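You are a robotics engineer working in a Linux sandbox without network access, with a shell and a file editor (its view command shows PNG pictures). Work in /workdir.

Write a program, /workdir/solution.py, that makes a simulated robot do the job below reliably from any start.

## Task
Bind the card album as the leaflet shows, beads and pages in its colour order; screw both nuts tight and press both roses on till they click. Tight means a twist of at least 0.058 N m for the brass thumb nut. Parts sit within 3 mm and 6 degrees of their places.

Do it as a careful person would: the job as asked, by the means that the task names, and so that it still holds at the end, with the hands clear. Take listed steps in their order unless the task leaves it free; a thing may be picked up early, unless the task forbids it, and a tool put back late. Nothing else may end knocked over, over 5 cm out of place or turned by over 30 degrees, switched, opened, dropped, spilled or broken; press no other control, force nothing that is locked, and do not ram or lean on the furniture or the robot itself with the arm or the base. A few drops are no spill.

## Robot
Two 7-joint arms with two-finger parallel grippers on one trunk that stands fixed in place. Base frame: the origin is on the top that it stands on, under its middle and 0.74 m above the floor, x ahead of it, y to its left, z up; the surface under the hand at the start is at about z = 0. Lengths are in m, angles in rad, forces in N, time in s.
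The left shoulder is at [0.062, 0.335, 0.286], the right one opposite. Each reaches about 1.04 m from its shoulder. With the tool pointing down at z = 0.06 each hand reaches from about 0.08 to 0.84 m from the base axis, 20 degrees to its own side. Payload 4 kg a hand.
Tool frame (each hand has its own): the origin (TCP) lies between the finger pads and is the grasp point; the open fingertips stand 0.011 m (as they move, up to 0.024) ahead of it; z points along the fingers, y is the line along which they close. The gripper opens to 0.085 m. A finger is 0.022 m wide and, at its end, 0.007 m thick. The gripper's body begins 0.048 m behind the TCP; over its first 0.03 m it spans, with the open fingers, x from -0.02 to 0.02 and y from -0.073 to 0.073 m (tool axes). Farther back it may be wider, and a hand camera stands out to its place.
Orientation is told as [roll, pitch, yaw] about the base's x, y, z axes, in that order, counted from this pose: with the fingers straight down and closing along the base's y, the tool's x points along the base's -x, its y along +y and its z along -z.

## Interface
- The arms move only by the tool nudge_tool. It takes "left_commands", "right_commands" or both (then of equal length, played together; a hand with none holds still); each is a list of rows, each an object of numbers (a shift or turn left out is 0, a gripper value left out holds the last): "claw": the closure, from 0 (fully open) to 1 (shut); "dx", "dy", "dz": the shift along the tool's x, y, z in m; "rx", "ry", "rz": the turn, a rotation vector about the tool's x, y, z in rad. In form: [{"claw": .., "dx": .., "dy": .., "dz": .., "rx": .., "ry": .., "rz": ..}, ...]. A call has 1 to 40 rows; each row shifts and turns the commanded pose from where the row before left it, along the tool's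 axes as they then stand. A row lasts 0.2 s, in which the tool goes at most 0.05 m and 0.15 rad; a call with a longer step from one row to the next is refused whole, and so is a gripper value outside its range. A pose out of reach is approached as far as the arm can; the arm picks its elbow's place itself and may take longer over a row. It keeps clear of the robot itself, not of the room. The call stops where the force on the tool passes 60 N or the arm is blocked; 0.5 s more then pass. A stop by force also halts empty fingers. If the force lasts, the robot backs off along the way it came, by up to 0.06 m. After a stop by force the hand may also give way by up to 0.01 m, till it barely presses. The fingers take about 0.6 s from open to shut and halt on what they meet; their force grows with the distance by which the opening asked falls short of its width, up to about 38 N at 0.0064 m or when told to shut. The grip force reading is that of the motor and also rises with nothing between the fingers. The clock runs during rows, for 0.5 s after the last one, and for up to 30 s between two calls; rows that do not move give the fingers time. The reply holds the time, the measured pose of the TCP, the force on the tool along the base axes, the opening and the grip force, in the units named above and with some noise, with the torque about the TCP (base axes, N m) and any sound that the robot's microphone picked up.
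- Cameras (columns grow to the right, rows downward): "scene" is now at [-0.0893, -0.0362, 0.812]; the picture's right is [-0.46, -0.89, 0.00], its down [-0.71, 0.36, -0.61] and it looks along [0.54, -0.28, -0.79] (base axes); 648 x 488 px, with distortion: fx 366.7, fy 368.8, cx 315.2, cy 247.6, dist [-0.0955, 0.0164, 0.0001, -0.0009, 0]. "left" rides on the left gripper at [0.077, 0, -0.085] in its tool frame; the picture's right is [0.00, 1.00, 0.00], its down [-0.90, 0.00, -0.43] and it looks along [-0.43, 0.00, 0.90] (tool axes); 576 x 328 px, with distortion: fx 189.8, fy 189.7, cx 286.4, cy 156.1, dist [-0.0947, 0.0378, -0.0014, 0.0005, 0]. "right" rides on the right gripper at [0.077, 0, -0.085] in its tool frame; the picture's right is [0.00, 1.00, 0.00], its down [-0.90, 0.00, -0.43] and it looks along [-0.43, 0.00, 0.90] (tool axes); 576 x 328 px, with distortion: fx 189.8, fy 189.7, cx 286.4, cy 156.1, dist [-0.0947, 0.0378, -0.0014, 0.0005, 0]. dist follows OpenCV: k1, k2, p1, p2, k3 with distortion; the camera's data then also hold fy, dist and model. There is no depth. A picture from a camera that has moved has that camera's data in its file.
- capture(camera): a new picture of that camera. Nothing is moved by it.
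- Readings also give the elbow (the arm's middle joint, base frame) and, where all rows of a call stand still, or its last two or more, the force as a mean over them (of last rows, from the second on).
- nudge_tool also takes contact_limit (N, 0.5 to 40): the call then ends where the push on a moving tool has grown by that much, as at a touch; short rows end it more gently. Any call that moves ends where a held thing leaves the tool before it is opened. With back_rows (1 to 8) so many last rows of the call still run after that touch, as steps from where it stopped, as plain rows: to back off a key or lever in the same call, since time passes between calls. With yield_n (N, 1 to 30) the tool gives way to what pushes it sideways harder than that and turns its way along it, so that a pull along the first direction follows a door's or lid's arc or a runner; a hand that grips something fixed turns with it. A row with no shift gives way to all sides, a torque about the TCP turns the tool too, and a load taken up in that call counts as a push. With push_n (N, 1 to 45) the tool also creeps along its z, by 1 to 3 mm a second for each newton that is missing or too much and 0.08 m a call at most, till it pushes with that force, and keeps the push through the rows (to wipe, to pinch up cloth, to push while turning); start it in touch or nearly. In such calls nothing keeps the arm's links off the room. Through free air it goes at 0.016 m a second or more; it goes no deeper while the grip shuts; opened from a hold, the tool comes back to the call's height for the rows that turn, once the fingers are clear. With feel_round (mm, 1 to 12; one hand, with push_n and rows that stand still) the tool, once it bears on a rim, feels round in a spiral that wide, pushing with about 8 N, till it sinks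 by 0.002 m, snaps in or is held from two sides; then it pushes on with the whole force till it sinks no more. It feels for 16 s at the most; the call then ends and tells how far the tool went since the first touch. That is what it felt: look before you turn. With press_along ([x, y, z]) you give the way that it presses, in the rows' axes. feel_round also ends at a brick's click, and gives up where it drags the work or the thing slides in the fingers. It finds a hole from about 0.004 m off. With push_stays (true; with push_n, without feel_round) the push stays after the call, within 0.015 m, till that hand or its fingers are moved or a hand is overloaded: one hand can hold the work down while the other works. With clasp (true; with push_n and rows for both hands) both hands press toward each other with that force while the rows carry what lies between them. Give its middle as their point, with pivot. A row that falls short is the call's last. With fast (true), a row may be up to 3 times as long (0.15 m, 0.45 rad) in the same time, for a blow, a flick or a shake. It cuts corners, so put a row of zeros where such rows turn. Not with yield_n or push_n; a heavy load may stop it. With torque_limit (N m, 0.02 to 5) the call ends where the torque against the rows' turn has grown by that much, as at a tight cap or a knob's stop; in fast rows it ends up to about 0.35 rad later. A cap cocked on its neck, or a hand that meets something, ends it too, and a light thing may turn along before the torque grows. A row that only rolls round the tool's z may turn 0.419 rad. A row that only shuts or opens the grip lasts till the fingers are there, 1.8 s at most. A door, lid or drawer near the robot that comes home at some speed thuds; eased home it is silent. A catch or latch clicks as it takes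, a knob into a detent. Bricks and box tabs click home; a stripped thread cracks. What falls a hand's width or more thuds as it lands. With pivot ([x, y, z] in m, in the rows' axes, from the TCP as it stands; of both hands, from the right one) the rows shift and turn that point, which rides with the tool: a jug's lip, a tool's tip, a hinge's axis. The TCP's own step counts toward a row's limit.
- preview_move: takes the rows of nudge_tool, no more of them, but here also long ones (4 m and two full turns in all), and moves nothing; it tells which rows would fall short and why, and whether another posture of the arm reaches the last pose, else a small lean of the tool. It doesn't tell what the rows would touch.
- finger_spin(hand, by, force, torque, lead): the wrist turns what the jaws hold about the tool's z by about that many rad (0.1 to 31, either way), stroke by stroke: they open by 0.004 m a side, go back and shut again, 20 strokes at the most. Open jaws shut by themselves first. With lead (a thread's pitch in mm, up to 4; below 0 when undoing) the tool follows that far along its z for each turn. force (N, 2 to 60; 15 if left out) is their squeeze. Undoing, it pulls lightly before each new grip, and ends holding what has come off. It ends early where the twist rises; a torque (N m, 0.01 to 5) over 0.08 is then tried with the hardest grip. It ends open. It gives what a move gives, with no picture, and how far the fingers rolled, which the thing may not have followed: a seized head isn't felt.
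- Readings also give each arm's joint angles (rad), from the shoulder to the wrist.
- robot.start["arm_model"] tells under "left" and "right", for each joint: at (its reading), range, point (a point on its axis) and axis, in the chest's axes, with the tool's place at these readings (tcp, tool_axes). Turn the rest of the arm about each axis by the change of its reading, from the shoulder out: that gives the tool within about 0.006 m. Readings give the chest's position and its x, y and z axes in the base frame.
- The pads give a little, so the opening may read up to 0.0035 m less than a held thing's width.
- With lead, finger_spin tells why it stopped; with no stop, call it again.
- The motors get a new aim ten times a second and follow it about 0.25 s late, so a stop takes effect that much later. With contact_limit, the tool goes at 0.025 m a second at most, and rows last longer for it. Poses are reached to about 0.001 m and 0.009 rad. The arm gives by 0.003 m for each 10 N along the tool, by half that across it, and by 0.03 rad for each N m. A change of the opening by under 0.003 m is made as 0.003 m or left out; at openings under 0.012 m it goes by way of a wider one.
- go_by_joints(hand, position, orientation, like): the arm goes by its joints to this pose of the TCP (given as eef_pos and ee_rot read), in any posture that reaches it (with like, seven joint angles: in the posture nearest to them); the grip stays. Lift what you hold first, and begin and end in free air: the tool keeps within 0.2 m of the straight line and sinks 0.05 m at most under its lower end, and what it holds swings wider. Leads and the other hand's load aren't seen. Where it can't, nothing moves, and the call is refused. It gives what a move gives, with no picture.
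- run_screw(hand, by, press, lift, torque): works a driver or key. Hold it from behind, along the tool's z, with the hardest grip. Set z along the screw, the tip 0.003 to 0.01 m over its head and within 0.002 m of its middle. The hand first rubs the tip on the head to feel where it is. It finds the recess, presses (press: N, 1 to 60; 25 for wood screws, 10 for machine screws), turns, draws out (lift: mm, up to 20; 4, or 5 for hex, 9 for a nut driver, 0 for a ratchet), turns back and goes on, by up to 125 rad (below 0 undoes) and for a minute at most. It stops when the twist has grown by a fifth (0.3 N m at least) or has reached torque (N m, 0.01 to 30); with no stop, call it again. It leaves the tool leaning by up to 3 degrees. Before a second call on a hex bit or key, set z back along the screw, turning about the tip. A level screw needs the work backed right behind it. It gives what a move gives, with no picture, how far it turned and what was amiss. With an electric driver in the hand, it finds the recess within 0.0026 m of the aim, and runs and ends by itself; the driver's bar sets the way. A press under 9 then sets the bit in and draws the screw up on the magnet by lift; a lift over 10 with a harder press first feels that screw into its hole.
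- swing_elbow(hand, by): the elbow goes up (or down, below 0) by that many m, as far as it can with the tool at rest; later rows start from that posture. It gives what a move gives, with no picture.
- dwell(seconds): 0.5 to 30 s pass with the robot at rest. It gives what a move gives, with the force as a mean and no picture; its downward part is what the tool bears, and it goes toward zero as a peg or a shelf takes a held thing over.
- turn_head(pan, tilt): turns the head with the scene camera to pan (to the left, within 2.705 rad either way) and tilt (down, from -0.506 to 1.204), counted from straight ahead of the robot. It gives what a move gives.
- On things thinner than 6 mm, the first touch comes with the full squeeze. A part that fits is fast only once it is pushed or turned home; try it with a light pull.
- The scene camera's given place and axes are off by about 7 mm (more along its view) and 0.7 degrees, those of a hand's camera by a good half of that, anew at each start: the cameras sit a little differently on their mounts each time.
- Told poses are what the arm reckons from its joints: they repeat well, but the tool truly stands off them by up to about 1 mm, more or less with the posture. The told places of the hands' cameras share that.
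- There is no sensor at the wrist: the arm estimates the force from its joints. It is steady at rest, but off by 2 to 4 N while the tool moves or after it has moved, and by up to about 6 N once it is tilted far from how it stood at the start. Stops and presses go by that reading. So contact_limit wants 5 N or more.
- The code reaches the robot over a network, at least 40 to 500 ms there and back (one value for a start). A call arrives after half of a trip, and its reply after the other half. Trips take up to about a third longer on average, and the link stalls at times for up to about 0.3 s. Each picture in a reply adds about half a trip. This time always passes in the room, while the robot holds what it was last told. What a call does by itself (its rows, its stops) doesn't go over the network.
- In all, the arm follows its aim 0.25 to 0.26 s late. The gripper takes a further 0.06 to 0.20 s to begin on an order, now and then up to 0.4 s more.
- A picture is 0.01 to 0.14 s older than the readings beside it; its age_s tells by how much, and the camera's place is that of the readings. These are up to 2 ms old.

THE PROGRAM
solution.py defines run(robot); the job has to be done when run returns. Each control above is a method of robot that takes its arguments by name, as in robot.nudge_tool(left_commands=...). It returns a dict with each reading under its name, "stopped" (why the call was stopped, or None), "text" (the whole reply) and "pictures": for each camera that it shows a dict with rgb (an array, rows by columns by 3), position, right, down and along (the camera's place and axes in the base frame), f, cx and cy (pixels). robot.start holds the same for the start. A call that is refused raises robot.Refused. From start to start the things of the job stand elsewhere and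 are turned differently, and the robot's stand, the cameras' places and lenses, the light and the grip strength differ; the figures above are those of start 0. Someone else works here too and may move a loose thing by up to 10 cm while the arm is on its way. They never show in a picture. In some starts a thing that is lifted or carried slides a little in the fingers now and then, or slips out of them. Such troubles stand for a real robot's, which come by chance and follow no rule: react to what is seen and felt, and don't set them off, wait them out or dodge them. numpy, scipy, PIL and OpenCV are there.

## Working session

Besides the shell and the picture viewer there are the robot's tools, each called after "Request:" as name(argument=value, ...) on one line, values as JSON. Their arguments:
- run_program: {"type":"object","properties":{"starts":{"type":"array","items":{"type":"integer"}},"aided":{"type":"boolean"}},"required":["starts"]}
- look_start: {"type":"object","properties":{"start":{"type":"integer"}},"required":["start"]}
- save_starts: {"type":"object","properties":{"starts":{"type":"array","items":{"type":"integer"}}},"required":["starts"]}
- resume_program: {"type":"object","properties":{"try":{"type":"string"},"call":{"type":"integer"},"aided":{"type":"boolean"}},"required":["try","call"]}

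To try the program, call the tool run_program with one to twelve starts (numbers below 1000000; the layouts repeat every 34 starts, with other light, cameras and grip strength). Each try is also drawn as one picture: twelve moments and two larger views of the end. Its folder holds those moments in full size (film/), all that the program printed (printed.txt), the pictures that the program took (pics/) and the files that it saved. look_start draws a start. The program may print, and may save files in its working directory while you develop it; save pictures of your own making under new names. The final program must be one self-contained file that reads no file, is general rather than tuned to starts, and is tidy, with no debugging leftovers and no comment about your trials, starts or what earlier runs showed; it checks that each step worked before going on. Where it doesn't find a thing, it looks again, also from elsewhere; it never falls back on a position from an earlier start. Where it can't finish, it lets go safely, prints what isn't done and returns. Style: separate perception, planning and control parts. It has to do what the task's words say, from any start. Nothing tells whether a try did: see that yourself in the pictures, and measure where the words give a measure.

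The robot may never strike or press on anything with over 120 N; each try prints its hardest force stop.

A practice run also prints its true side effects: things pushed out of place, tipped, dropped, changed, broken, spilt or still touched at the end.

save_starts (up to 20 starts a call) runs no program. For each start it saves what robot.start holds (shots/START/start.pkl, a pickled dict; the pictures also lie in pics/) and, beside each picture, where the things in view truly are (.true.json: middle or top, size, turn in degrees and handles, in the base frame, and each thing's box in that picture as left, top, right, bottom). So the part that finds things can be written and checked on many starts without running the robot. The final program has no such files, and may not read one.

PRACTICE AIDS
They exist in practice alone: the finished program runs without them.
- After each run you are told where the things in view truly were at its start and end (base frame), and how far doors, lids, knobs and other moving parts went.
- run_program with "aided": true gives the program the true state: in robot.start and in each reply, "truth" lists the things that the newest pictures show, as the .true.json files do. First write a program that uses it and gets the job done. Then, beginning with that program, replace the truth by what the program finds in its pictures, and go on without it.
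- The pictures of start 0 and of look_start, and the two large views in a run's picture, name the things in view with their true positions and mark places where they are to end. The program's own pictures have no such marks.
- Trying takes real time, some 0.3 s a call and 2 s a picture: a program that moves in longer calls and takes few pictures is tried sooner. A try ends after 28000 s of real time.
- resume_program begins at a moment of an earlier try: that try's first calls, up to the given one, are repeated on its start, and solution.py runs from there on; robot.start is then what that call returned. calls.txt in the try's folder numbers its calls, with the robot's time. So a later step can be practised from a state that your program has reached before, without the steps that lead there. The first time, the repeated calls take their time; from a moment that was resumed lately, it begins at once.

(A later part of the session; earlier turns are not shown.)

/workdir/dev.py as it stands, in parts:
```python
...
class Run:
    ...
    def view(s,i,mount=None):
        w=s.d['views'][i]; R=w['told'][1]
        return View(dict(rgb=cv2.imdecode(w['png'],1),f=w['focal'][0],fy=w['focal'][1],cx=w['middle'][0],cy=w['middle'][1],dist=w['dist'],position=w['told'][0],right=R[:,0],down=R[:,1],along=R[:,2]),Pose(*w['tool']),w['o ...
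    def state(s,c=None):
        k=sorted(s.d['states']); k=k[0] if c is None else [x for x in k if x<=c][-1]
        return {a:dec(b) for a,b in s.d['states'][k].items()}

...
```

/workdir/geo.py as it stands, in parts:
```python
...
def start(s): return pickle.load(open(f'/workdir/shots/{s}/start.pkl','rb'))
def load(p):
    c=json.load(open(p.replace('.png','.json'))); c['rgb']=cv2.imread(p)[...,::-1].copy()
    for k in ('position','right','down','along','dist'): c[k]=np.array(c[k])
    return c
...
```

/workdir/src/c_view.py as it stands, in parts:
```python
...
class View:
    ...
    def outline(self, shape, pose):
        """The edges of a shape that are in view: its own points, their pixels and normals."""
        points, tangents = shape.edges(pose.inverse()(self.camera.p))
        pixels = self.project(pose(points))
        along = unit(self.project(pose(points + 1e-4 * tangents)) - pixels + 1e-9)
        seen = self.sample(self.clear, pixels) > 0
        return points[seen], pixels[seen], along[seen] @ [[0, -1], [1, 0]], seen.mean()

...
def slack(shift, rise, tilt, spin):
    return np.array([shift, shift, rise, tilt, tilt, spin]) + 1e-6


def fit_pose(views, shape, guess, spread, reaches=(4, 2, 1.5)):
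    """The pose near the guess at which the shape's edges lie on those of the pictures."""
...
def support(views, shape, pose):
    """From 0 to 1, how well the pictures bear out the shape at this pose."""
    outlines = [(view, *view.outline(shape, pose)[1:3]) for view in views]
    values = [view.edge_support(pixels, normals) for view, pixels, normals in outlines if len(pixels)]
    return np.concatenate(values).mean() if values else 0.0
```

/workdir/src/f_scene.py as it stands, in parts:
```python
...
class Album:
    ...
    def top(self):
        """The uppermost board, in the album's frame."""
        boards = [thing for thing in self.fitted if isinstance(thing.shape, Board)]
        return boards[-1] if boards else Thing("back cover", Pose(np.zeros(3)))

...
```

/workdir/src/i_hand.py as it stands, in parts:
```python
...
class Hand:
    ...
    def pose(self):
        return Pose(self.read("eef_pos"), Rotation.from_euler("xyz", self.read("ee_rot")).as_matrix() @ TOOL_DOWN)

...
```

```bash
cd /workdir; cat src/g_kinematics.py src/h_planner.py; cat dev.py replay.py; ls runs; ls runs/015_start6
```

```text
# ======================================================================================
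# Planning: the arm's joints
# ======================================================================================

SWIVEL = 0.7  # how far the elbow stands outward from straight up
ROW_SHIFT, ROW_TURN = 0.045, 0.14


class Kinematics:
    def __init__(self, start, side):
        model = start["arm_model"][side]
        chest = Pose(np.array(start["chest position"]), np.array(start["chest axes"]).T)
        self.zero, self.limits = np.array(model["at"]), np.array(model["range"])
        self.points, self.axes = chest(model["point"]), unit(np.array(model["axis"]) @ chest.R.T)
        self.tool = chest @ Pose(np.array(model["tcp"]), np.array(model["tool_axes"]).T)
        self.shoulder = self.points[1]
        self.wrist_in_tool = self.tool.inverse()(self.points[5]) * Z

    def forward(self, joints):
        """The tool's pose, and each joint's place and axis."""
        R, p, places, axes = np.eye(3), np.zeros(3), [], []
        for point, axis, angle in zip(self.points, self.axes, joints - self.zero):
            places.append(R @ point + p)
            axes.append(R @ axis)
            R = R @ turn(axis * angle)
            p = places[-1] - R @ point
        return Pose(p, R) @ self.tool, np.array(places), np.array(axes)

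    def swivel(self, joints):
        places = self.forward(joints)[1]
        line = unit(places[5] - places[1])
        up, elbow = unit(Z - line[2] * line), places[3] - places[1]
        return np.arctan2(elbow @ np.cross(line, up), elbow @ up)

    def inverse(self, goal, joints, swivel=None):
        """The nearest joint angles that reach the goal, or None."""
        for _ in range(30):
            pose, places, axes = self.forward(joints)
            error = np.r_[goal.p - pose.p, 0.3 * cv2.Rodrigues(goal.R @ pose.R.T)[0][:, 0]]
            slopes = np.hstack([np.cross(axes, pose.p - places), 0.3 * axes]).T
            if swivel is not None:
                now = self.swivel(joints)
                nudged = [self.swivel(joints + nudge) for nudge in 1e-4 * np.eye(7)]
                slopes = np.vstack([slopes, 0.1 * (np.array(nudged) - now) / 1e-4])
                error = np.r_[error, 0.1 * (swivel - now)]
            if np.abs(error).max() < 5e-4:
                return joints
            step = slopes.T @ np.linalg.solve(slopes @ slopes.T + 1e-4 * np.eye(len(error)), error)
            joints = joints + step * min(1.0, 0.4 / np.abs(step).max())
        return None

    def follow(self, poses, joints):
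        """The joint angles after these poses, or None where one is out of reach or near a stop."""
        spare = np.minimum(0.1, np.abs(self.limits - joints[:, None]).min(1) - 0.03)
        for pose in poses:
            joints = self.inverse(pose, joints)
            if joints is None or np.any(np.abs(joints - self.limits.mean(1)) > np.ptp(self.limits, axis=1) / 2 - spare):
                return None
        return joints

    def reaches(self, places, axes):
        """Whether the wrist is at an easy distance with the TCP at these places and lifted from them."""
        wrist = places + axes @ self.wrist_in_tool - self.shoulder
        lifted = wrist + (TRAVEL_HEIGHT - places[..., 2:]) * Z
        near, far = np.sort([np.linalg.norm(wrist, axis=-1), np.linalg.norm(lifted, axis=-1)], axis=0)
        return (near > 0.27) & (far < 0.715) & (np.linalg.norm(wrist[..., :2], axis=-1) > 0.25)


def lean_and_yaw(axes):
    """Tool axes as a lean, given as a rotation vector, followed by a turn about the vertical."""
    lean = turn_onto(-Z, axes[:, 2])
    yaw = Pose(np.zeros(3), lean.T @ axes @ TOOL_DOWN).yaw
    return rotation_vector(lean) @ turn(Z * yaw), yaw


def line(start, goal, extra_turns=0, step=ROW_SHIFT):
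    """Poses a row apart, straight from start to goal; the yaw takes the short way plus whole turns."""
    (lean, yaw), (goal_lean, goal_yaw) = lean_and_yaw(start.R), lean_and_yaw(goal.R)
    spin = wrap(goal_yaw - yaw) + 2 * np.pi * extra_turns
    rows = max(np.linalg.norm(goal.p - start.p) / step, (abs(spin) + np.linalg.norm(goal_lean - lean)) / ROW_TURN)
    return [Pose(start.p + share * (goal.p - start.p),
                 turn(Z * (yaw + share * spin)) @ turn(lean + share * (goal_lean - lean)) @ TOOL_DOWN)
            for share in np.linspace(0, 1, int(np.ceil(rows - 1e-6)) + 1)[1:]]


# ======================================================================================
# Planning: clearance, routes, grasps and places to set things down
# ======================================================================================

TRAVEL_HEIGHT = 0.13  # of the TCP; a held thing then clears the posts
HUB = np.array([0.48, -0.25, 0.28])  # of the TCP, where the arm has room to change its posture
USUAL_POSTURE = np.array([-0.5, 0.6, -1.5, 2.1, 0.65, 1.1, 1.8])
YAWS = np.radians(np.arange(0, 360, 10))
SPINS = np.radians([0, 15, -15, 30, -30])  # of the hand against the album, with the posts in sight
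LEANS = np.radians([0, 10, -10, 20, -20, 30, -30, 40, 50, 58])


class Relief:
    """The height of whatever stands on the table, in cells of a millimetre."""

    CORNER, CELLS = np.array([0.0, -0.56]), np.array([1150, 900])

    def __init__(self, scene, bodies):
        self.heights = np.zeros(self.CELLS, np.float32)
        (x, y), width = scene.table.mat_half + 0.001, SHEET_HALF_WIDTH + 0.01
        fixed = [scene.table.mat(corners_of(-x, x, -y, y, MAT_TOP))]
        for height in np.arange(0.008, SHEET_LENGTH * np.cos(SHEET_LEAN) + 0.008, 0.008):
            front = (height - 0.008) * np.tan(SHEET_LEAN) - 0.002
            fixed.append(scene.leaflet(corners_of(-width, width, front, 0.3, height)))
        for body in sorted(fixed + bodies, key=lambda body: body[:, 2].max()):
            outline = cv2.convexHull(np.ascontiguousarray(self.cells(body)[:, ::-1]))
            cv2.fillConvexPoly(self.heights, outline, float(body[:, 2].max()))

    def cells(self, points):
        return ((points[..., :2] - self.CORNER) * 1000 + 0.5).astype(np.int32)

    def clearance(self, points):
        """How far a set of points, along the last axis but one, could sink."""
        i, j = np.moveaxis(np.clip(self.cells(points), 0, self.CELLS - 1), -1, 0)
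        return (points[..., 2] - self.heights[i, j]).min(-1)


def box_surface(low, high, spacing):
    points = lattice(*[np.linspace(a, b, int((b - a) / spacing) + 2) for a, b in zip(low, high)])
    return points[(np.isclose(points, low) | np.isclose(points, high)).any(1)]


@functools.lru_cache(maxsize=None)
def hand_points(opening, margin=0.002):
    """Points all over the hand, grown sideways by the margin."""
    grow = np.array([margin, margin, 0.0])
    boxes = [*finger_boxes(opening), *WRIST_BOXES]
    spacings = [0.007, 0.012, 0.02, 0.03] * 2 + [0.03, 0.05, 0.07, 0.035]
    return np.vstack([box_surface(low - grow, high + grow, spacing)
                      for (low, high), spacing in zip(boxes, spacings)]).astype(np.float32)


def underside(shape, margin=0.0):
    """Points of a thing's underside."""
    if isinstance(shape, Round):
        return np.vstack([prism(np.zeros(3), shape.radius + margin, shape.height), np.zeros(3)])
    return lattice(*[np.linspace(-half, half, 13) for half in BOARD_HALF + margin], [0.0])


def jaw_opening(shape):
    """The opening with which the fingers come down round a thing."""
    return round(2 * (shape if isinstance(shape, Round) else KNOB).radius + 0.012, 3)


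def centred(thing):
    """A thing in the tool frame, once the shutting fingers have squared it up between them."""
    shape, handle = thing.handle
    middle, axis = handle(Z * shape.shoulder / 2), handle.R[:, 2]
    squared = unit(axis * [1, 0, 1]) if abs(axis[1]) < 0.6 else Y * np.sign(axis[1])
    return Thing(thing.kind, Pose(middle * [1, 0, 1], turn_onto(axis, squared)) @ thing.pose.shifted(-middle))


def landing_cost(thing, tilt):
    """How far from ready a round part is once it is let go with its axis at this angle from upright."""
    if thing.shape is BEAD:
        tilt = min(tilt, np.pi - tilt)
    if tilt < 0.8:
        return tilt**2
    return 1.5 if abs(tilt - np.pi / 2) < 0.13 else 4.0


def best_landing(thing, axis_in_tool, lean):
    """The lean at which to set down a thing that was taken with this lean, and what that leaves to do."""
    if isinstance(thing.shape, Board):
        return min(((landing_cost(thing, np.arccos(min(1.0, (tool_axes(0, end) @ axis_in_tool)[2]))), end)
                    for end in lean + np.linspace(-0.2, 0.2, 21)))[::-1]
    tilts = [np.arccos(np.clip((tool_axes(0, end) @ axis_in_tool)[2], -1, 1)) for end in LEANS]
    return min((landing_cost(thing, tilt) + 0.1 * abs(end), end) for tilt, end in zip(tilts, LEANS))[::-1]


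def viewpoint(axes, target, height=TRAVEL_HEIGHT, upward=0.0):
    """The tool's pose from which the target shows that many rad above the middle of the picture."""
    sight = axes @ turn(Y * (upward - 0.445)) @ Z
    camera_height = height + (axes @ CAMERA_IN_TOOL)[2]
    return Pose(target + sight * (camera_height - target[2]) / sight[2] - axes @ CAMERA_IN_TOOL, axes)


class Planner:
    def __init__(self, kinematics, scene):
        self.kinematics, self.scene = kinematics, scene

    def relief(self, target):
        """The relief of the scene with this thing in it, less its handle."""
        others = [thing for thing in self.scene.loose + self.scene.album.things() if thing is not target]
        return Relief(self.scene, [body for thing in others for body in thing.bodies(0.001)] + target.bodies(0.001)[1:])

    def route(self, start, joints, goal, load=np.zeros((0, 3))):
        """Poses that lead up, across and down to the goal with the joints at the end, or None."""
        points = np.vstack([hand_points(0.04), load])
        relief = Relief(self.scene, [body for thing in self.scene.album.things() for body in thing.bodies(0.005)])
        high_start, high_goal = (pose.at_height(max(pose.p[2], TRAVEL_HEIGHT)) for pose in (start, goal))
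        least = min(0.012, relief.clearance(np.array([high_start(points), high_goal(points)])).min() - 0.002)
        middle = self.scene.table.mat.p[1]
        aside = [pose.shifted(Y * min(0.0, middle - pose.p[1])) for pose in (high_start, high_goal)]
        hub = np.array([0.5, middle, TRAVEL_HEIGHT])
        spin = wrap(lean_and_yaw(goal.R)[1] - lean_and_yaw(start.R)[1])
        turns = sorted((-1, 0, 1), key=lambda extra: abs(spin + 2 * np.pi * extra))
        for extra in [extra for extra in turns if abs(joints[6] + spin + 2 * np.pi * extra) < 4.6]:
            for leave, arrive in ((high_start, high_goal), aside, (Pose(hub, start.R), Pose(hub, goal.R))):
                across = line(high_start, leave) + line(leave, arrive, extra) + line(arrive, high_goal)
                poses = line(start, high_start) + across + line(high_goal, goal)
                if all(relief.clearance(pose(points)) > least for pose in across):
                    end = self.kinematics.follow(poses, joints)
                    if end is not None:
                        return poses, end
        return None

    def way_back(self, joints):
        """Postures that lead clear of the leaflet to the usual one at the hub, or none."""
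        usual = self.kinematics.inverse(Pose(HUB, TOOL_DOWN), USUAL_POSTURE, SWIVEL)
        usual[6] = np.clip(joints[6], -2.4, 2.4)
        relief, points = Relief(self.scene, []), hand_points(0.04)
        if any(relief.clearance(self.kinematics.forward(posture)[0](points)) < 0.08
               for posture in np.linspace(joints, usual, 20)):
            return []
        return np.linspace(joints, usual, int(np.abs(usual - joints).max()) + 2)[1:]

    def grasps(self, thing, yaws, leans, near_yaw):
        """Poses of the tool that take the thing, the best first, each with its lean."""
        handle, pose = thing.handle
        relief, opening = self.relief(thing), jaw_opening(thing.shape)
        core = pose(np.linspace(0.05, 0.95, 8)[:, None] * Z * handle.shoulder)
        middle, tip = core.mean(0), fingertip(2 * handle.radius)
        tight = np.vstack([hand_points(opening), hand_points(round(2 * handle.radius, 3))[:80]])
        loose = hand_points(opening, 0.006)
        found = []
        for yaw, lean in itertools.product(yaws, leans):
            axes = tool_axes(yaw, lean)
            if not self.kinematics.reaches(middle - tip * axes[:, 2], axes):
                continue
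            offsets = np.arange(-0.009, 0.0091, 0.003)
            places = middle - tip * axes[:, 2] + offsets[:, None] * tool_axes(yaw)[:, 0]
            room = relief.clearance(places[:, None] + tight @ axes.T) - 0.0025
            sink = np.minimum(room, 0.008)
            places[:, 2] -= sink
            local = (core - places[:, None]) @ axes
            inside = np.minimum(0.011 - np.abs(local[..., 0]), tip - local[..., 2])
            hold = np.clip(inside / 0.004, 0, 1).mean(1)
            cramped = relief.clearance(places[:, None] + loose @ axes.T) < 0
            costs = 2 * (1 - hold) + 0.5 * cramped + 12 * np.abs(offsets)
            best = np.argmin(costs)
            if hold[best] > 0.2:
                axis = pose.R[:, 2] @ axes
                cost = costs[best] + 0.8 * abs(lean) + 0.6 * abs(axis[1]) + 0.08 * abs(wrap(yaw - near_yaw))
                found.append((cost + best_landing(thing, axis, lean)[1], Pose(places[best], axes), lean))
        return [grasp[1:] for grasp in sorted(found, key=lambda grasp: grasp[0])]

    def is_easy_to_take(self, thing):
        """Whether the hand could come down squarely on a board that lies so."""
        if isinstance(thing.shape, Round):
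            return True
        flat = Thing(thing.kind, Pose.level(*thing.pose.p[:2], MAT_TOP, thing.pose.yaw))
        return len(self.grasps(flat, flat.pose.yaw + SPINS, [0.0], 0.0)) >= 3

    def parkings(self, thing, in_hand, lean, start, reserved=(), ignoring=()):
        """Poses of the tool that set the thing down on free mat in easy reach, the best first."""
        table, is_board = self.scene.table, isinstance(thing.shape, Board)
        others = [other for other in self.scene.loose if other is not thing and other not in ignoring]
        bodies = [body for other in others + list(reserved) + self.scene.album.things() for body in other.bodies(0.002)]
        relief = Relief(self.scene, bodies)
        spots = table.mat(lattice(*[np.arange(0.025 - half, half - 0.025, 0.012) for half in table.mat_half], [0.0]))
        spots = spots[self.kinematics.reaches(spots * 1.0, TOOL_DOWN)
                      & (np.abs(np.linalg.norm((spots - self.kinematics.shoulder)[:, :2], axis=1) - 0.49) < 0.19)]
        held = Thing(thing.kind, in_hand)
        handle = held.handle[1](Z * held.handle[0].height / 2)
        footprint = in_hand(underside(thing.shape, 0.003))
        around = ring(0.022, count=16) * (thing.shape.radius / 0.022 + 0.9) if not is_board else np.zeros((1, 3))
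        hand = hand_points(jaw_opening(thing.shape))
        found = []
        for yaw in YAWS[::2]:
            axes = tool_axes(yaw, lean)
            lowest = (np.vstack([in_hand(underside(thing.shape)), hand]) @ axes.T)[:, 2].min()
            places = spots - axes @ handle * [1, 1, 0] + Z * (MAT_TOP - lowest)
            places = places[self.kinematics.reaches(places, axes)]
            room = np.vstack([footprint @ axes.T, around + axes @ handle]) * [1, 1, 0] + lowest * Z
            places = places[relief.clearance(places[:, None] + room.astype(np.float32)) > -0.001]
            if is_board:
                places = places[table.off_mat(places + axes @ in_hand.p) < -0.03]
            overhang = np.maximum(table.off_mat(places[:, None] + room[::6]), 0).max(1)
            costs = (np.linalg.norm(places - start.p, axis=1) + 10 * overhang
                     + 0.1 * abs(wrap(yaw - lean_and_yaw(start.R)[1])))
            found += [(costs[index], Pose(places[index], axes)) for index in np.argsort(costs)[:40]]
        return (pose for _, pose in sorted(found, key=lambda parking: parking[0])
                if relief.clearance(pose(hand)) > -0.001)
import glob,pickle,time,json,sys,os
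for _f in sorted(glob.glob('/workdir/src/[a-z]_*.py')): exec(compile(open(_f).read(),_f,'exec'))
np.set_printoptions(precision=4,suppress=True,linewidth=190)
def oldview(l,m=np.zeros(6)):
    p,r=l; return View(p,Pose(np.array(r['right_eef_pos']),Rotation.from_euler('xyz',r['right_ee_rot']).as_matrix()@TOOL_DOWN),r['right_gripper_width'],m,np.ones(3,'f'))
def oldlog(run):
    L=pickle.load(open(f'/workdir/runs/{run}/log.pkl','rb')); return L
def save(p,rgb): cv2.imwrite(p,np.ascontiguousarray(np.clip(rgb,0,255).astype('u1')[...,::-1]))
def tile(ims,n):
    h=max(i.shape[0] for i in ims); w=max(i.shape[1] for i in ims)
    ims=[np.pad(i,((0,h-i.shape[0]),(0,w-i.shape[1]),(0,0))) for i in ims]
    ims+= [np.zeros_like(ims[0])]*(-len(ims)%n)
    return np.vstack([np.hstack(ims[i:i+n]) for i in range(0,len(ims),n)])
def overlay(v,items,k=2,crop=None):
    im=cv2.resize(np.clip(v.rgb,0,255).astype('u1'),None,fx=k,fy=k,interpolation=cv2.INTER_CUBIC)
    for sh,po in items:
        for u in v.outline(sh,po)[1]: cv2.circle(im,tuple(np.round((u+.5)*k-.5).astype(int).tolist()),max(0,k//4),(0,255,255),-1)
    if crop is not None:
        u,r=crop; u=((u+.5)*k).astype(int)+r*k; im=np.pad(im,((r*k,r*k),(r*k,r*k),(0,0))); u=np.clip(u,r*k,np.array(im.shape[1::-1])-r*k); im=im[u[1]-r*k:u[1]+r*k,u[0]-r*k:u[0]+r*k]
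    return im
_s=open('/workdir/footer.py').read(); exec(_s[_s.index('def _enc'):_s.index('_STATES = {}')].replace('_enc','enc').replace('_dec','dec'))
class Run:
    def __init__(s,name):
        s.dir=sorted(glob.glob(f'/workdir/runs/{name}'))[-1]; s.d=pickle.load(open(s.dir+'/dev.pkl','rb')); s.mount=s.d['mount']; s.gains=s.d.get('gains',np.ones(3,'f')); s.log=s.d['log']; s.n=len(s.d['views'])
    def view(s,i,mount=None):
        w=s.d['views'][i]; R=w['told'][1]
        return View(dict(rgb=cv2.imdecode(w['png'],1),f=w['focal'][0],fy=w['focal'][1],cx=w['middle'][0],cy=w['middle'][1],dist=w['dist'],position=w['told'][0],right=R[:,0],down=R[:,1],along=R[:,2]),Pose(*w['tool']),w['opening'],s.mount if mount is None else mount,s.gains)
    def state(s,c=None):
        k=sorted(s.d['states']); k=k[0] if c is None else [x for x in k if x<=c][-1]
        return {a:dec(b) for a,b in s.d['states'][k].items()}

def dataset():
    D=pickle.load(open('/workdir/data.pkl','rb'))
    for n,d in D.items():
        r=Run(n); r.mount=d['mount']; r.gains=colour_gains([r.view(i) for i in range(7)]); yield n,d,r

class FakeRobot:
    def __init__(s,reading): s.start=reading
def binder(name,c=None):
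    r=Run(name); st=r.state(max(r.d['states']) if c is None else c); reading=[l[3] for l in r.log if l[0]<=st['call'] and 'right_eef_pos' in l[3]][-1]
    b=object.__new__(Binder); b.hand=Hand(FakeRobot(reading),'right'); b.hand.mount=st['mount']; b.hand.gains=st['gains']; b.hand.command=st['command']; b.kinematics=st['kin']; b.scene=st['scene']; b.planner=Planner(b.kinematics,b.scene); b.held=st['held']; b.steps=st['steps']; b.run=r
    return b
from dev import *
class Rob:
    Refused=Exception
    def __init__(s,r,start):
        s.r=r; s.start=start; s.i=0; s.last=start
    def __getattr__(s,n):
        def f(**k):
            if n=='capture':
                w=s.r.d['views'][s.i]; s.i+=1; R=w['told'][1]
                return dict(pictures=dict(right=dict(rgb=cv2.imdecode(w['png'],1),f=w['focal'][0],fy=w['focal'][1],cx=w['middle'][0],cy=w['middle'][1],dist=w['dist'],position=w['told'][0],right=R[:,0],down=R[:,1],along=R[:,2])))
            c=s.r.d['views'][s.i]['call']; return [l[3] for l in s.r.log if l[0]<c and 'right_eef_pos' in l[3]][-1]
        return f
def explored(name):
    r=Run(name); st=pickle.load(open('/workdir/shots/0/start.pkl','rb')); b=Binder(Rob(r,st)); b.kinematics=r.state()['kin']; order=b.explore(); b.run=r; return b,order
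if __name__=='__main__':
  for s in (202,207):
    b,o=explored(f'014_start{s}'); print([(t.kind,t.pose.p.round(4),round(t.pose.tilt,3)) for t in b.scene.loose if isinstance(t.shape,Board)]); print([(t.kind,t.pose.p.round(3)) for t in b.scene.loose if isinstance(t.shape,Round)])
002_start1
004_start0
005_start1
005_start12
006_start16
006_start2
006_start25
006_start31
006_start33
006_start7
007_start0
007_start31
008_start105
008_start106
008_start107
008_start108
008_start110
008_start111
008_start112
008_start113
008_start115
008_start116
008_start117
008_start119
009_start0
010_start0
011_start0
011_start117
012_start117
013_start117
014_start200
014_start201
014_start202
014_start203
014_start204
014_start205
014_start206
014_start207
014_start208
014_start209
014_start210
014_start211
015_start1
015_start13
015_start5
015_start6
015_start8
015_start9
calls.txt
dev.pkl
film
film.png
notes.txt
pics
printed.txt
solution.py
```

```bash
cd /workdir; cat > t1.py <<'E'
from dev import *
for s in (6,8):
    r=Run(f'015_start{s}')
    for l in r.log:
        if l[1]=='finger_spin': print(s,l[2]); print([t for t in l[3]['text'].split('\n') if not t.startswith(('left_','chest','head'))]); print([k for k in l[3] if not k.startswith('left')])
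E
python t1.py; tail -8 runs/015_start6/notes.txt; tail -8 runs/015_start8/notes.txt; cat runs/015_start6/printed.txt; python - <<'E'
import pickle,glob
from collections import Counter
for f in sorted(glob.glob('/workdir/runs/0*/dev.pkl')):
    d=pickle.load(open(f,'rb'))
    for l in d['log']:
        if l[1]=='finger_spin': print(f[14:-8],l[2],{a:b for a,b in l[3].items() if a in('t','fingers rolled','strokes','stopped','right_wrist_torque','right_eef_pos') or not a.startswith(('left','right','chest','head','text','truth'))})
E
```

```text
6 {'hand': 'right', 'by': 31, 'force': 15, 'torque': 0.07, 'lead': 1.0}
['t: 126.2', 'right_eef_pos: [0.5089, -0.1872, 0.105]', 'right_ee_rot: [0.002, -0.007, 0.874]', 'right_wrist_force: [-0.9, 1.1, 2.2]', 'right_mean force: [-0.98, 1.16, 2.22]', 'right_wrist_torque: [-0.21, -0.04, -0.09]', 'right_gripper_width: 0.0371', 'right_gripper_force: 0.1', 'right_joint angles: [0.648, 0.651, 0.532, 1.733, -0.422, 0.869, -2.196]', 'right_elbow: [0.2689, -0.1801, 0.6188]', 'fingers rolled: 17.977', 'strokes: 6']
['stopped', 'text', 't', 'right_eef_pos', 'right_ee_rot', 'right_wrist_force', 'right_mean force', 'right_wrist_torque', 'right_gripper_width', 'right_gripper_force', 'right_joint angles', 'right_elbow', 'chest position', 'chest axes', 'head pan, tilt', 'fingers rolled', 'strokes', 'truth']
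8 {'hand': 'right', 'by': 31, 'force': 8, 'torque': 0.09, 'lead': 1.0}
['t: 123.2', 'right_eef_pos: [0.5077, -0.188, 0.1038]', 'right_ee_rot: [-0.002, -0.002, 0.868]', 'right_wrist_force: [0.7, 1.4, 0.2]', 'right_mean force: [0.52, 1.35, 0.22]', 'right_wrist_torque: [-0.12, 0.05, 0.0]', 'right_gripper_width: 0.0371', 'right_gripper_force: 0.2', 'right_joint angles: [0.658, 0.654, 0.543, 1.735, -0.422, 0.867, -2.203]', 'right_elbow: [0.269, -0.1773, 0.6179]', 'fingers rolled: 17.977', 'strokes: 6']
['stopped', 'text', 't', 'right_eef_pos', 'right_ee_rot', 'right_wrist_force', 'right_mean force', 'right_wrist_torque', 'right_gripper_width', 'right_gripper_force', 'right_joint angles', 'right_elbow', 'chest position', 'chest axes', 'head pan, tilt', 'fingers rolled', 'strokes', 'truth']
c32 p11 t60 lined up [0.6452 0.117  0.6165] [ 0.      0.     -0.1511]
c33 p11 t61   stop: nudge_tool stopped in row 4 (right hand): the force on the tool changed by as muc [0.5097, -0.1861, 0.1071] [-1.1, 2.1, -0.2]
c33 p11 t61 nut touch -1.383
c34 p11 t126 SPIN -3.483 [ 0.002 -0.007  0.874] ['fingers rolled: 17.977', 'strokes: 6'] {'stopped': None, 'fingers rolled': 17.977, 'strokes': 6}
c35 p12 t126   nut z [ 510.46 -186.99   76.7 ]
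c39 p13 t137 album [ 11.19 -43.64   0.  ] -736.669 [ 0.2753 -0.2212 -0.7548] 0.005 0.366
c41 p14 t141 album [0.1678 0.1071 0.    ] -1.714 [-0.1543 -0.243  -0.0764] 0.007 0.426
c41 p14 t141 end; cpu 14.836
c31 p11 t57 posts 0.647 [-0.24 -0.64 -0.42 -0.64]
c32 p11 t58 lined up [ 0.4973 -0.4973 -0.3285] [-0.   1.  -1.5]
c33 p11 t60   stop: nudge_tool stopped in row 3 (right hand): the force on the tool changed by as muc [0.5095, -0.1856, 0.1054] [2.3, 1.0, 0.6]
c33 p11 t60 nut touch -3.829
c34 p11 t123 SPIN -5.429 [-0.002 -0.002  0.868] ['fingers rolled: 17.977', 'strokes: 6'] {'stopped': None, 'fingers rolled': 17.977, 'strokes': 6}
c35 p12 t123   nut z [ 508.48 -185.99   76.76]
c40 p13 t136 album [ 4.11 -8.41  0.  ] -158.371 [ 0.1869 -0.1048 -0.2833] 0.005 0.452
c40 p13 t136 end; cpu 15.640
014_start205 {'hand': 'right', 'by': 6.28, 'force': 15, 'torque': 0.075, 'lead': 1.0} {'stopped': None, 't': 748.5, 'right_eef_pos': [0.506, -0.1846, 0.1049], 'right_wrist_torque': [0.11, -0.28, -0.24], 'fingers rolled': 6.283, 'strokes': 3}
014_start205 {'hand': 'right', 'by': 6.28, 'force': 15, 'torque': 0.075, 'lead': 1.0} {'stopped': None, 't': 771.2, 'right_eef_pos': [0.5059, -0.183, 0.1037], 'right_wrist_torque': [0.24, -0.29, -0.12], 'fingers rolled': 6.283, 'strokes': 3}
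014_start205 {'hand': 'right', 'by': 6.28, 'force': 15, 'torque': 0.075, 'lead': 1.0} {'stopped': None, 't': 803.0, 'right_eef_pos': [0.5056, -0.1828, 0.1026], 'right_wrist_torque': [-0.36, -0.35, -0.09], 'fingers rolled': 6.283, 'strokes': 3}
014_start205 {'hand': 'right', 'by': 6.28, 'force': 15, 'torque': 0.075, 'lead': 1.0} {'stopped': None, 't': 835.1, 'right_eef_pos': [0.5043, -0.1821, 0.1027], 'right_wrist_torque': [0.02, -0.12, -0.24], 'fingers rolled': 6.283, 'strokes': 3}
014_start205 {'hand': 'right', 'by': 6.28, 'force': 15, 'torque': 0.075, 'lead': 1.0} {'stopped': None, 't': 866.9, 'right_eef_pos': [0.5043, -0.1829, 0.1015], 'right_wrist_torque': [-0.23, -0.11, -0.12], 'fingers rolled': 6.283, 'strokes': 3}
014_start209 {'hand': 'right', 'by': 6.28, 'force': 15, 'torque': 0.075, 'lead': 1.0} {'stopped': None, 't': 570.0, 'right_eef_pos': [0.5109, -0.1866, 0.1035], 'right_wrist_torque': [-0.09, 0.19, 0.07], 'fingers rolled': 6.283, 'strokes': 3}
014_start209 {'hand': 'right', 'by': 6.28, 'force': 15, 'torque': 0.075, 'lead': 1.0} {'stopped': None, 't': 592.7, 'right_eef_pos': [0.5107, -0.1868, 0.1031], 'right_wrist_torque': [0.05, 0.14, -0.03], 'fingers rolled': 6.283, 'strokes': 3}
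014_start209 {'hand': 'right', 'by': 6.28, 'force': 15, 'torque': 0.075, 'lead': 1.0} {'stopped': None, 't': 624.5, 'right_eef_pos': [0.5105, -0.187, 0.1022], 'right_wrist_torque': [-0.06, 0.2, -0.04], 'fingers rolled': 6.283, 'strokes': 3}
014_start209 {'hand': 'right', 'by': 6.28, 'force': 15, 'torque': 0.075, 'lead': 1.0} {'stopped': None, 't': 656.0, 'right_eef_pos': [0.5087, -0.1866, 0.1016], 'right_wrist_torque': [-0.21, 0.1, 0.14], 'fingers rolled': 6.283, 'strokes': 3}
014_start209 {'hand': 'right', 'by': 6.28, 'force': 15, 'torque': 0.075, 'lead': 1.0} {'stopped': None, 't': 687.5, 'right_eef_pos': [0.5084, -0.1867, 0.1007], 'right_wrist_torque': [-0.07, 0.07, -0.05], 'fingers rolled': 6.283, 'strokes': 3}
014_start210 {'hand': 'right', 'by': 6.28, 'force': 15, 'torque': 0.075, 'lead': 1.0} {'stopped': None, 't': 717.0, 'right_eef_pos': [0.5103, -0.1866, 0.1039], 'right_wrist_torque': [0.09, 0.22, -0.11], 'fingers rolled': 6.283, 'strokes': 3}
014_start210 {'hand': 'right', 'by': 6.28, 'force': 15, 'torque': 0.075, 'lead': 1.0} {'stopped': None, 't': 749.0, 'right_eef_pos': [0.5099, -0.1863, 0.1037], 'right_wrist_torque': [0.01, 0.05, -0.11], 'fingers rolled': 6.283, 'strokes': 3}
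014_start210 {'hand': 'right', 'by': 6.28, 'force': 15, 'torque': 0.075, 'lead': 1.0} {'stopped': None, 't': 780.9, 'right_eef_pos': [0.5086, -0.1857, 0.1033], 'right_wrist_torque': [0.0, 0.13, -0.26], 'fingers rolled': 6.283, 'strokes': 3}
014_start210 {'hand': 'right', 'by': 6.28, 'force': 15, 'torque': 0.075, 'lead': 1.0} {'stopped': None, 't': 813.0, 'right_eef_pos': [0.5071, -0.1856, 0.1029], 'right_wrist_torque': [0.28, 0.14, -0.01], 'fingers rolled': 6.283, 'strokes': 3}
014_start210 {'hand': 'right', 'by': 6.28, 'force': 15, 'torque': 0.075, 'lead': 1.0} {'stopped': None, 't': 845.1, 'right_eef_pos': [0.5068, -0.1854, 0.1023], 'right_wrist_torque': [-0.21, 0.12, -0.05], 'fingers rolled': 6.283, 'strokes': 3}
015_start6 {'hand': 'right', 'by': 31, 'force': 15, 'torque': 0.07, 'lead': 1.0} {'stopped': None, 't': 126.2, 'right_eef_pos': [0.5089, -0.1872, 0.105], 'right_wrist_torque': [-0.21, -0.04, -0.09], 'fingers rolled': 17.977, 'strokes': 6}
015_start8 {'hand': 'right', 'by': 31, 'force': 8, 'torque': 0.09, 'lead': 1.0} {'stopped': None, 't': 123.2, 'right_eef_pos': [0.5077, -0.188, 0.1038], 'right_wrist_torque': [-0.12, 0.05, 0.0], 'fingers rolled': 17.977, 'strokes': 6}
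```

View /workdir/runs/015_start6/film.png

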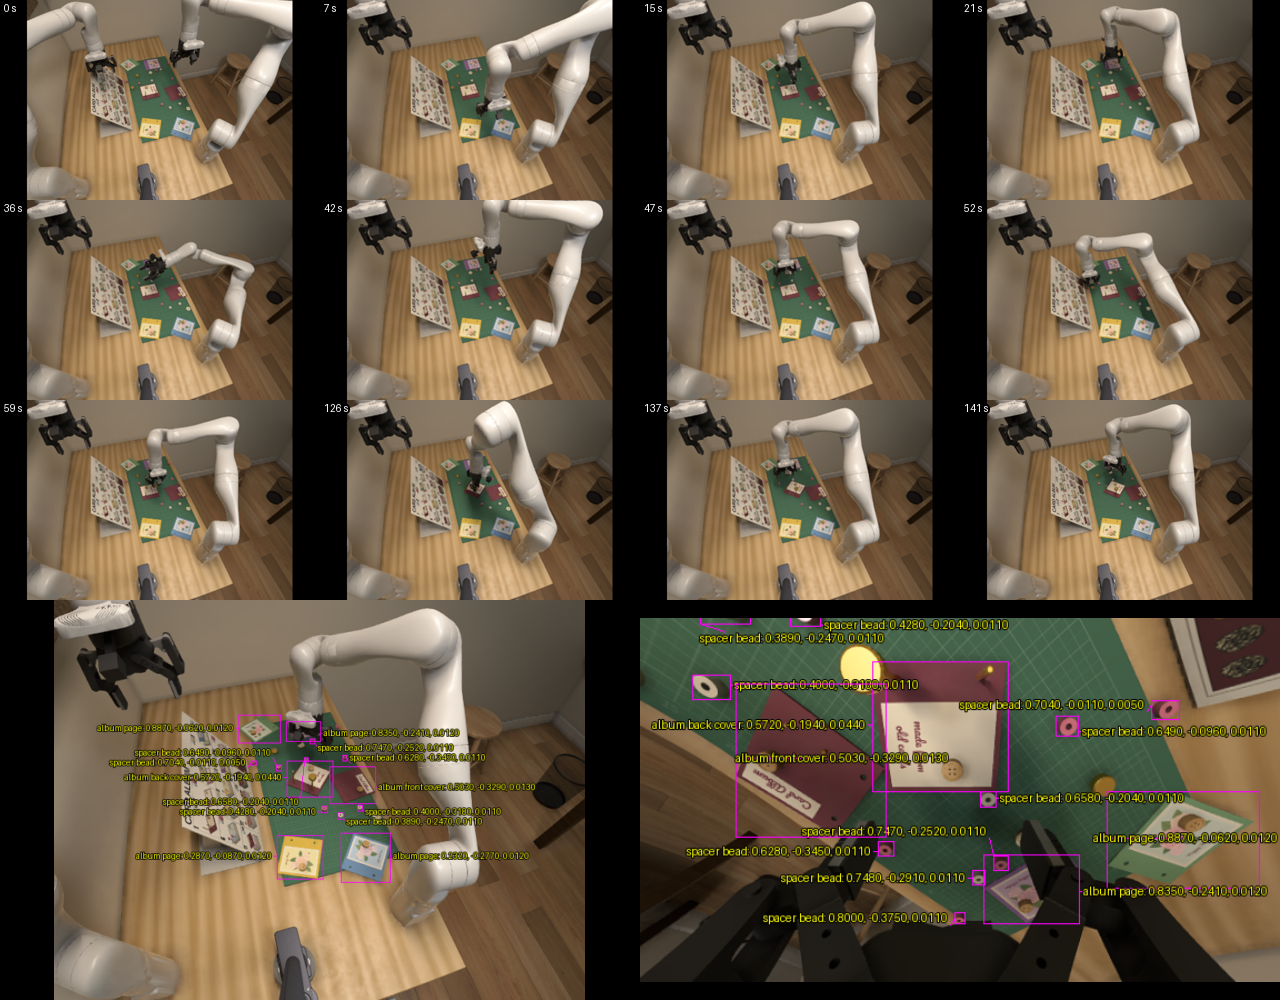

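```bash
cd /workdir; cat > t1.py <<'E'
from dev import *
r=Run('014_start209')
print([ (l[1][:3],l[3].get('right_wrist_torque')) for l in r.log[40:64]])
d=[np.array(b[3]['right_wrist_torque'])-a[3]['right_wrist_torque'] for a,b in zip(r.log,r.log[1:]) if b[1]=='capture' and 'right_wrist_torque' in b[3] and 'right_wrist_torque' in a[3]]
print(len(d),np.std(d,0) if d else None)
for s in (205,209,210):
    r=Run(f'014_start{s}'); st=r.state(10**6); al=st['scene'].album; print(s,al.pose.p,al.pose.yaw)
    for i in range(r.n-6,r.n):
        v=r.view(i); top=al.top(); e=al.pose@top.pose; p=fit_pose([v],top.shape,e,slack(.005,.001,.02,.1),(8,5,3,2)); print(i,(p.p-e.p)*1e3,np.degrees(p.yaw-e.yaw),support([v],top.shape,p),v.outline(top.shape,p)[3])
E
python t1.py; cat shots/0/pics/*scene.true.json | head -c 1500; ls shots shots/0 shots/0/pics | head -30
```

```text
[('nud', [0.02, 0.25, -0.1]), ('cap', None), ('nud', [-0.09, 0.1, 0.09]), ('cap', None), ('nud', [-0.16, 0.09, 0.03]), ('nud', [-0.2, 0.11, -0.02]), ('nud', [-0.17, 0.23, -0.03]), ('nud', [-0.12, 0.19, 0.13]), ('cap', None), ('nud', [-0.06, 0.08, 0.09]), ('nud', [-0.21, 0.09, 0.1]), ('nud', [-0.15, 0.14, -0.04]), ('nud', [-0.19, 0.06, 0.09]), ('nud', [-0.04, 0.18, 0.16]), ('nud', [-0.1, 0.17, 0.1]), ('nud', [-0.32, 0.1, -0.09]), ('nud', [-0.3, -0.05, 0.0]), ('cap', None), ('nud', [-0.03, 0.13, -0.08]), ('cap', None), ('nud', [-0.31, 0.25, 0.0]), ('cap', None), ('nud', [-0.13, 0.02, 0.0]), ('cap', None)]
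0 None
205 [ 0.5569 -0.1476  0.006 ] 0.01236994040325403
99 [ 1.0158  0.9225 -0.0301] 0.41896809845506827 0.6436887130043253 0.3055555555555556
100 [0.0855 0.2347 0.5829] -0.18607025256493723 0.7244093771140834 0.8353658536585366
101 [0.269  1.5465 0.0588] -0.5290889599454885 0.6294917576015069 0.2986111111111111
102 [-0.046   1.6158 -0.1868] -0.6065910401706172 0.6001991867404585 0.2986111111111111
103 [-0.4941  1.7432  0.1628] -0.7923276317599611 0.5589798478335941 0.2916666666666667
104 [-1.0219  1.6108  0.028 ] -1.686422491953029 0.5534814000295627 0.2916666666666667
209 [ 0.5604 -0.1503  0.006 ] 0.007468049890667274
96 [ 1.57    1.7812 -0.2429] 0.9438256701570714 0.6209083868402192 0.3402777777777778
97 [0.1502 0.6243 0.2111] 0.32193452580249665 0.7055969943248038 0.8353658536585366
98 [ 0.7822  0.5209 -0.1428] 0.3470401324414029 0.6139848680572997 0.3611111111111111
99 [ 0.8742  0.1074 -0.5775] -0.2856287595702274 0.6227244253645715 0.3541666666666667
100 [ 0.8272  0.42   -0.0725] -0.5569516293400256 0.5834021780922861 0.3125
101 [-0.8675  0.4051  0.2254] -1.7050846591598507 0.560703998899001 0.3194444444444444
210 [ 0.5607 -0.1501  0.006 ] 0.00980977302660937
98 [ 1.2384  1.2184 -0.1296] 0.22660665765534377 0.6073920136528637 0.2916666666666667
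99 [ 0.2913  0.6634 -0.0082] 0.712157031962412 0.574365746851605 0.2847222222222222
100 [-0.8262  0.7653 -0.0251] -0.22147404359080972 0.5981937038476722 0.2916666666666667
101 [-0.9726  0.5381 -0.0827] -2.179963579753365 0.5565175047192105 0.2777777777777778
102 [0.4722 0.1246 0.1478] -1.4462525482787447 0.48512397768731663 0.24305555555555555
103 [-0.1751 -0.9428 -0.0694] -3.0247911860293066 0.4607953057537154 0.22916666666666666
{"time_s": 0.0, "things": [{"name": "album back cover", "centre": [0.56, -0.15, 0.044], "size": [0.125, 0.12, 0.077], "yaw": 0.0, "tilt": 0, "foot_top_z": [0.006, 0.083], "box": [221, 223, 276, 270]}, {"name": "spacer bead", "centre": [0.522, -0.04, 0.011], "size": [0.017, 0.017, 0.01], "yaw": 46.0, "tilt": 0, "foot_top_z": [0.006, 0.016], "box": [210, 266, 218, 274]}, {"name": "spacer bead", "centre": [0.673, -0.388, 0.005], "size": [0.017, 0.017, 0.01], "yaw": -113.0, "tilt": 0, "foot_top_z": [0.0, 0.01], "box": [304, 191, 310, 197]}, {"name": "album page", "centre": [0.803, -0.091, 0.012], "size": [0.125, 0.12, 0.012], "yaw": -47.0, "tilt": 0, "foot_top_z": [0.006, 0.019], "box": [177, 180, 230, 217]}, {"name": "spacer bead", "centre": [0.794, -0.364, 0.011], "size": [0.017, 0.017, 0.01], "yaw": -126.0, "tilt": 0, "foot_top_z": [0.006, 0.016], "box": [281, 169, 287, 175]}, {"name": "spacer bead", "centre": [0.383, -0.358, 0.011], "size": [0.017, 0.017, 0.01], "yaw": -155.0, "tilt": 0, "foot_top_z": [0.006, 0.016], "box": [341, 261, 347, 268]}, {"name": "album page", "centre": [0.27, -0.329, 0.012], "size": [0.125, 0.12, 0.012], "yaw": 59.0, "tilt": 0, "foot_top_z": [0.006, 0.019], "box": [329, 281, 381, 327]}, {"name": "spacer bead", "centre": [0.423, -0.022, 0.011], "size": [0.017, 0.017, 0.01], "yaw": 118.0, "tilt": 0, "foot_top_z": [0.006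, 0.016], "box": [215, 298, 223, 306]}, {"name": "spacer bead", "centre": [0.68, -0.171, 0.011], "size": [0.017, 0.017, 0.01], "yaw": shots:
0
1
10
11
12
13
14
15
16
17
18
19
2
20
21
22
23
24
25
26
27
28
29
3
30
31
32
33
34
```

```bash
cd /workdir; ls shots | sort -n | tr '\n' ' '; cat > t1.py <<'E'
from dev import *
for s in range(34):
    st=pickle.load(open(f'shots/{s}/start.pkl','rb')); T={}
    for f in glob.glob(f'shots/{s}/pics/*.true.json'):
        for t in json.load(open(f))['things']: T[(t['name'],tuple(t['centre']))]=t
    print(s,st['right_eef_pos'],[(t['centre'][:2],t['yaw'],t['tilt']) for t in T.values() if 'front' in t['name']],[(t['name'][-4:],t['centre'],t['tilt']) for t in T.values() if 'nut' in t['name'] or 'rose' in t['name']])
E
python t1.py; grep -E "TOUCH|PUSH|FEEL|rose at|held|posts" runs/015_start13/notes.txt | cut -c1-200
```

```text
0 1 2 3 4 5 6 7 8 9 10 11 12 13 14 15 16 17 18 19 20 21 22 23 24 25 26 27 28 29 30 31 32 33 34 35 36 68 69 70 0 [0.4513, -0.3034, 0.333] [([0.56, -0.31], 1.0, 0)] []
1 [0.5264, -0.4499, 0.2682] [([0.56, -0.31], 1.0, 0)] []
2 [0.4532, -0.4331, 0.2698] [([0.511, -0.327], -168.0, 0)] []
3 [0.4543, -0.299, 0.2751] [([0.615, -0.333], -163.0, 0)] []
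4 [0.4681, -0.4458, 0.3307] [([0.548, -0.336], -99.0, 0)] []
5 [0.4732, -0.3555, 0.2828] [([0.56, -0.31], 1.0, 0)] []
6 [0.4432, -0.3147, 0.3128] [([0.505, -0.326], -173.0, 0)] []
7 [0.4872, -0.5147, 0.3366] [([0.554, -0.308], 0.0, 0)] []
8 [0.4461, -0.3101, 0.3068] [([0.556, -0.292], -97.0, 0)] []
9 [0.4747, -0.465, 0.3525] [([0.56, -0.31], 1.0, 0)] []
10 [0.446, -0.3108, 0.3251] [([0.567, -0.312], 0.0, 0)] []
11 [0.4339, -0.4532, 0.2682] [([0.55, -0.315], 3.0, 0)] []
12 [0.3832, -0.3854, 0.3252] [([0.56, -0.312], 0.0, 0)] []
13 [0.4243, -0.3965, 0.3305] [([0.56, -0.31], 1.0, 0)] []
14 [0.4827, -0.3438, 0.2847] [([0.556, -0.309], 0.0, 0)] []
15 [0.2996, -0.7286, 0.2712] [([0.56, -0.31], 1.0, 0)] []
16 [0.4969, -0.4247, 0.3261] [([0.558, -0.314], -1.0, 0)] []
17 [0.501, -0.3394, 0.2623] [([0.56, -0.31], 1.0, 0)] []
18 [0.5156, -0.4159, 0.282] [([0.527, -0.329], 162.0, 0)] []
19 [0.5027, -0.3949, 0.2999] [([0.559, -0.333], 25.0, 0)] []
20 [0.4245, -0.3393, 0.3092] [([0.56, -0.31], 1.0, 0)] []
21 [0.4358, -0.325, 0.2956] [([0.542, -0.332], -7.0, 0)] []
22 [0.4929, -0.4263, 0.3227] [([0.51, -0.334], 90.0, 0)] []
23 [0.5077, -0.4585, 0.286] [([0.56, -0.31], 1.0, 0)] []
24 [0.35, -0.2976, 0.347] [([0.56, -0.31], 1.0, 0)] []
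25 [0.3665, -0.2778, 0.3267] [([0.565, -0.309], 0.0, 0)] []
26 [0.3696, -0.2743, 0.3419] [([0.562, -0.308], 3.0, 0)] []
27 [0.4508, -0.3033, 0.3315] [([0.572, -0.315], 1.0, 0)] []
28 [0.4406, -0.3184, 0.2848] [([0.577, -0.32], 15.0, 0)] []
29 [0.4251, -0.3385, 0.2772] [([0.56, -0.31], 1.0, 0)] []
30 [0.4249, -0.3398, 0.2813] [([0.583, -0.319], 162.0, 0)] []
31 [0.3574, -0.2887, 0.3423] [([0.472, -0.313], 2.0, 0)] []
32 [0.4482, -0.3078, 0.3258] [([0.56, -0.31], 1.0, 0)] []
33 [0.4273, -0.3362, 0.3061] [([0.559, -0.311], 0.0, 0)] []
c31 p11 t66 held [-0.3451  0.4239 -0.1133] [0. 0. 0.] 0.652
c31 p11 t66 posts 0.823 [0.63 0.72 0.51 0.72]
c34 p11 t70 TOUCH (0, 0) [-0.1, -0.1, -2.7] True [0.8 1.1 2.4] []
c37 p11 t73 TOUCH (1, 0) [1.2, -0.5, -1.2] True [-0.4  1.   2.6] []
c40 p11 t76 TOUCH (-1, 0) [-0.8, 0.4, -5.2] True [-2.6  0.9  1.7] []
c43 p11 t79 TOUCH (0, 1) [-0.2, 0.6, -1.8] True [-0.2  0.8  1.1] []
c46 p11 t82 TOUCH (0, -1) [0.4, -0.9, -0.9] True [-0.3  2.1  0.5] []
c49 p11 t86 TOUCH (2, 0) [1.7, -0.5, -1.3] True [-1.   0.2  0.3] []
c52 p11 t89 TOUCH (-2, 0) [-1.9, -0.1, -4.8] True [-1.5 -0.4  0.9] []
c55 p11 t92 TOUCH (0, 2) [0.2, 2.1, -1.2] True [0.1 0.9 1.3] []
c58 p11 t95 TOUCH (0, -2) [0.1, -2.4, -1.4] True [-0.9  1.1  2.5] []
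c61 p11 t98 TOUCH (3.5, 0) [3.5, 0.3, -1.2] True [0.  2.5 2. ] []
c64 p12 t101 held [-0.2758 -0.1418 -0.0485] [-0.  0. -0.] 0.649
c64 p12 t101 posts 0.767 [-1.11  0.07 -0.86  0.07]
c67 p12 t106 PUSH 6 [-1.1, 0.3, -5.3] [-1.1  1.4  6. ] []
c68 p12 t108 PUSH 12 [-1.0, 0.2, -6.7] [-2.5  1.8 11.9] ['heard: snap']
c69 p12 t110 PUSH 18 [-0.7, 0.1, -6.8] [-4.4  1.6 17.8] []
c70 p12 t113 PUSH 25 [-0.1, 0.2, -8.4] [-4.5  1.8 24.9] []
c71 p12 t115 PUSH 32 [0.3, 0.3, -8.5] [-6.4  1.6 30.8] []
c72 p12 t117 PUSH 40 [0.7, 0.4, -8.8] [-7.5  0.9 39.9] []
c73 p13 t117 held [0.2875 0.2612 0.2434] [-0. -0. -0.] 0.627
c77 p14 t122 rose at [-0.76 -0.55  2.92] 0.958
```

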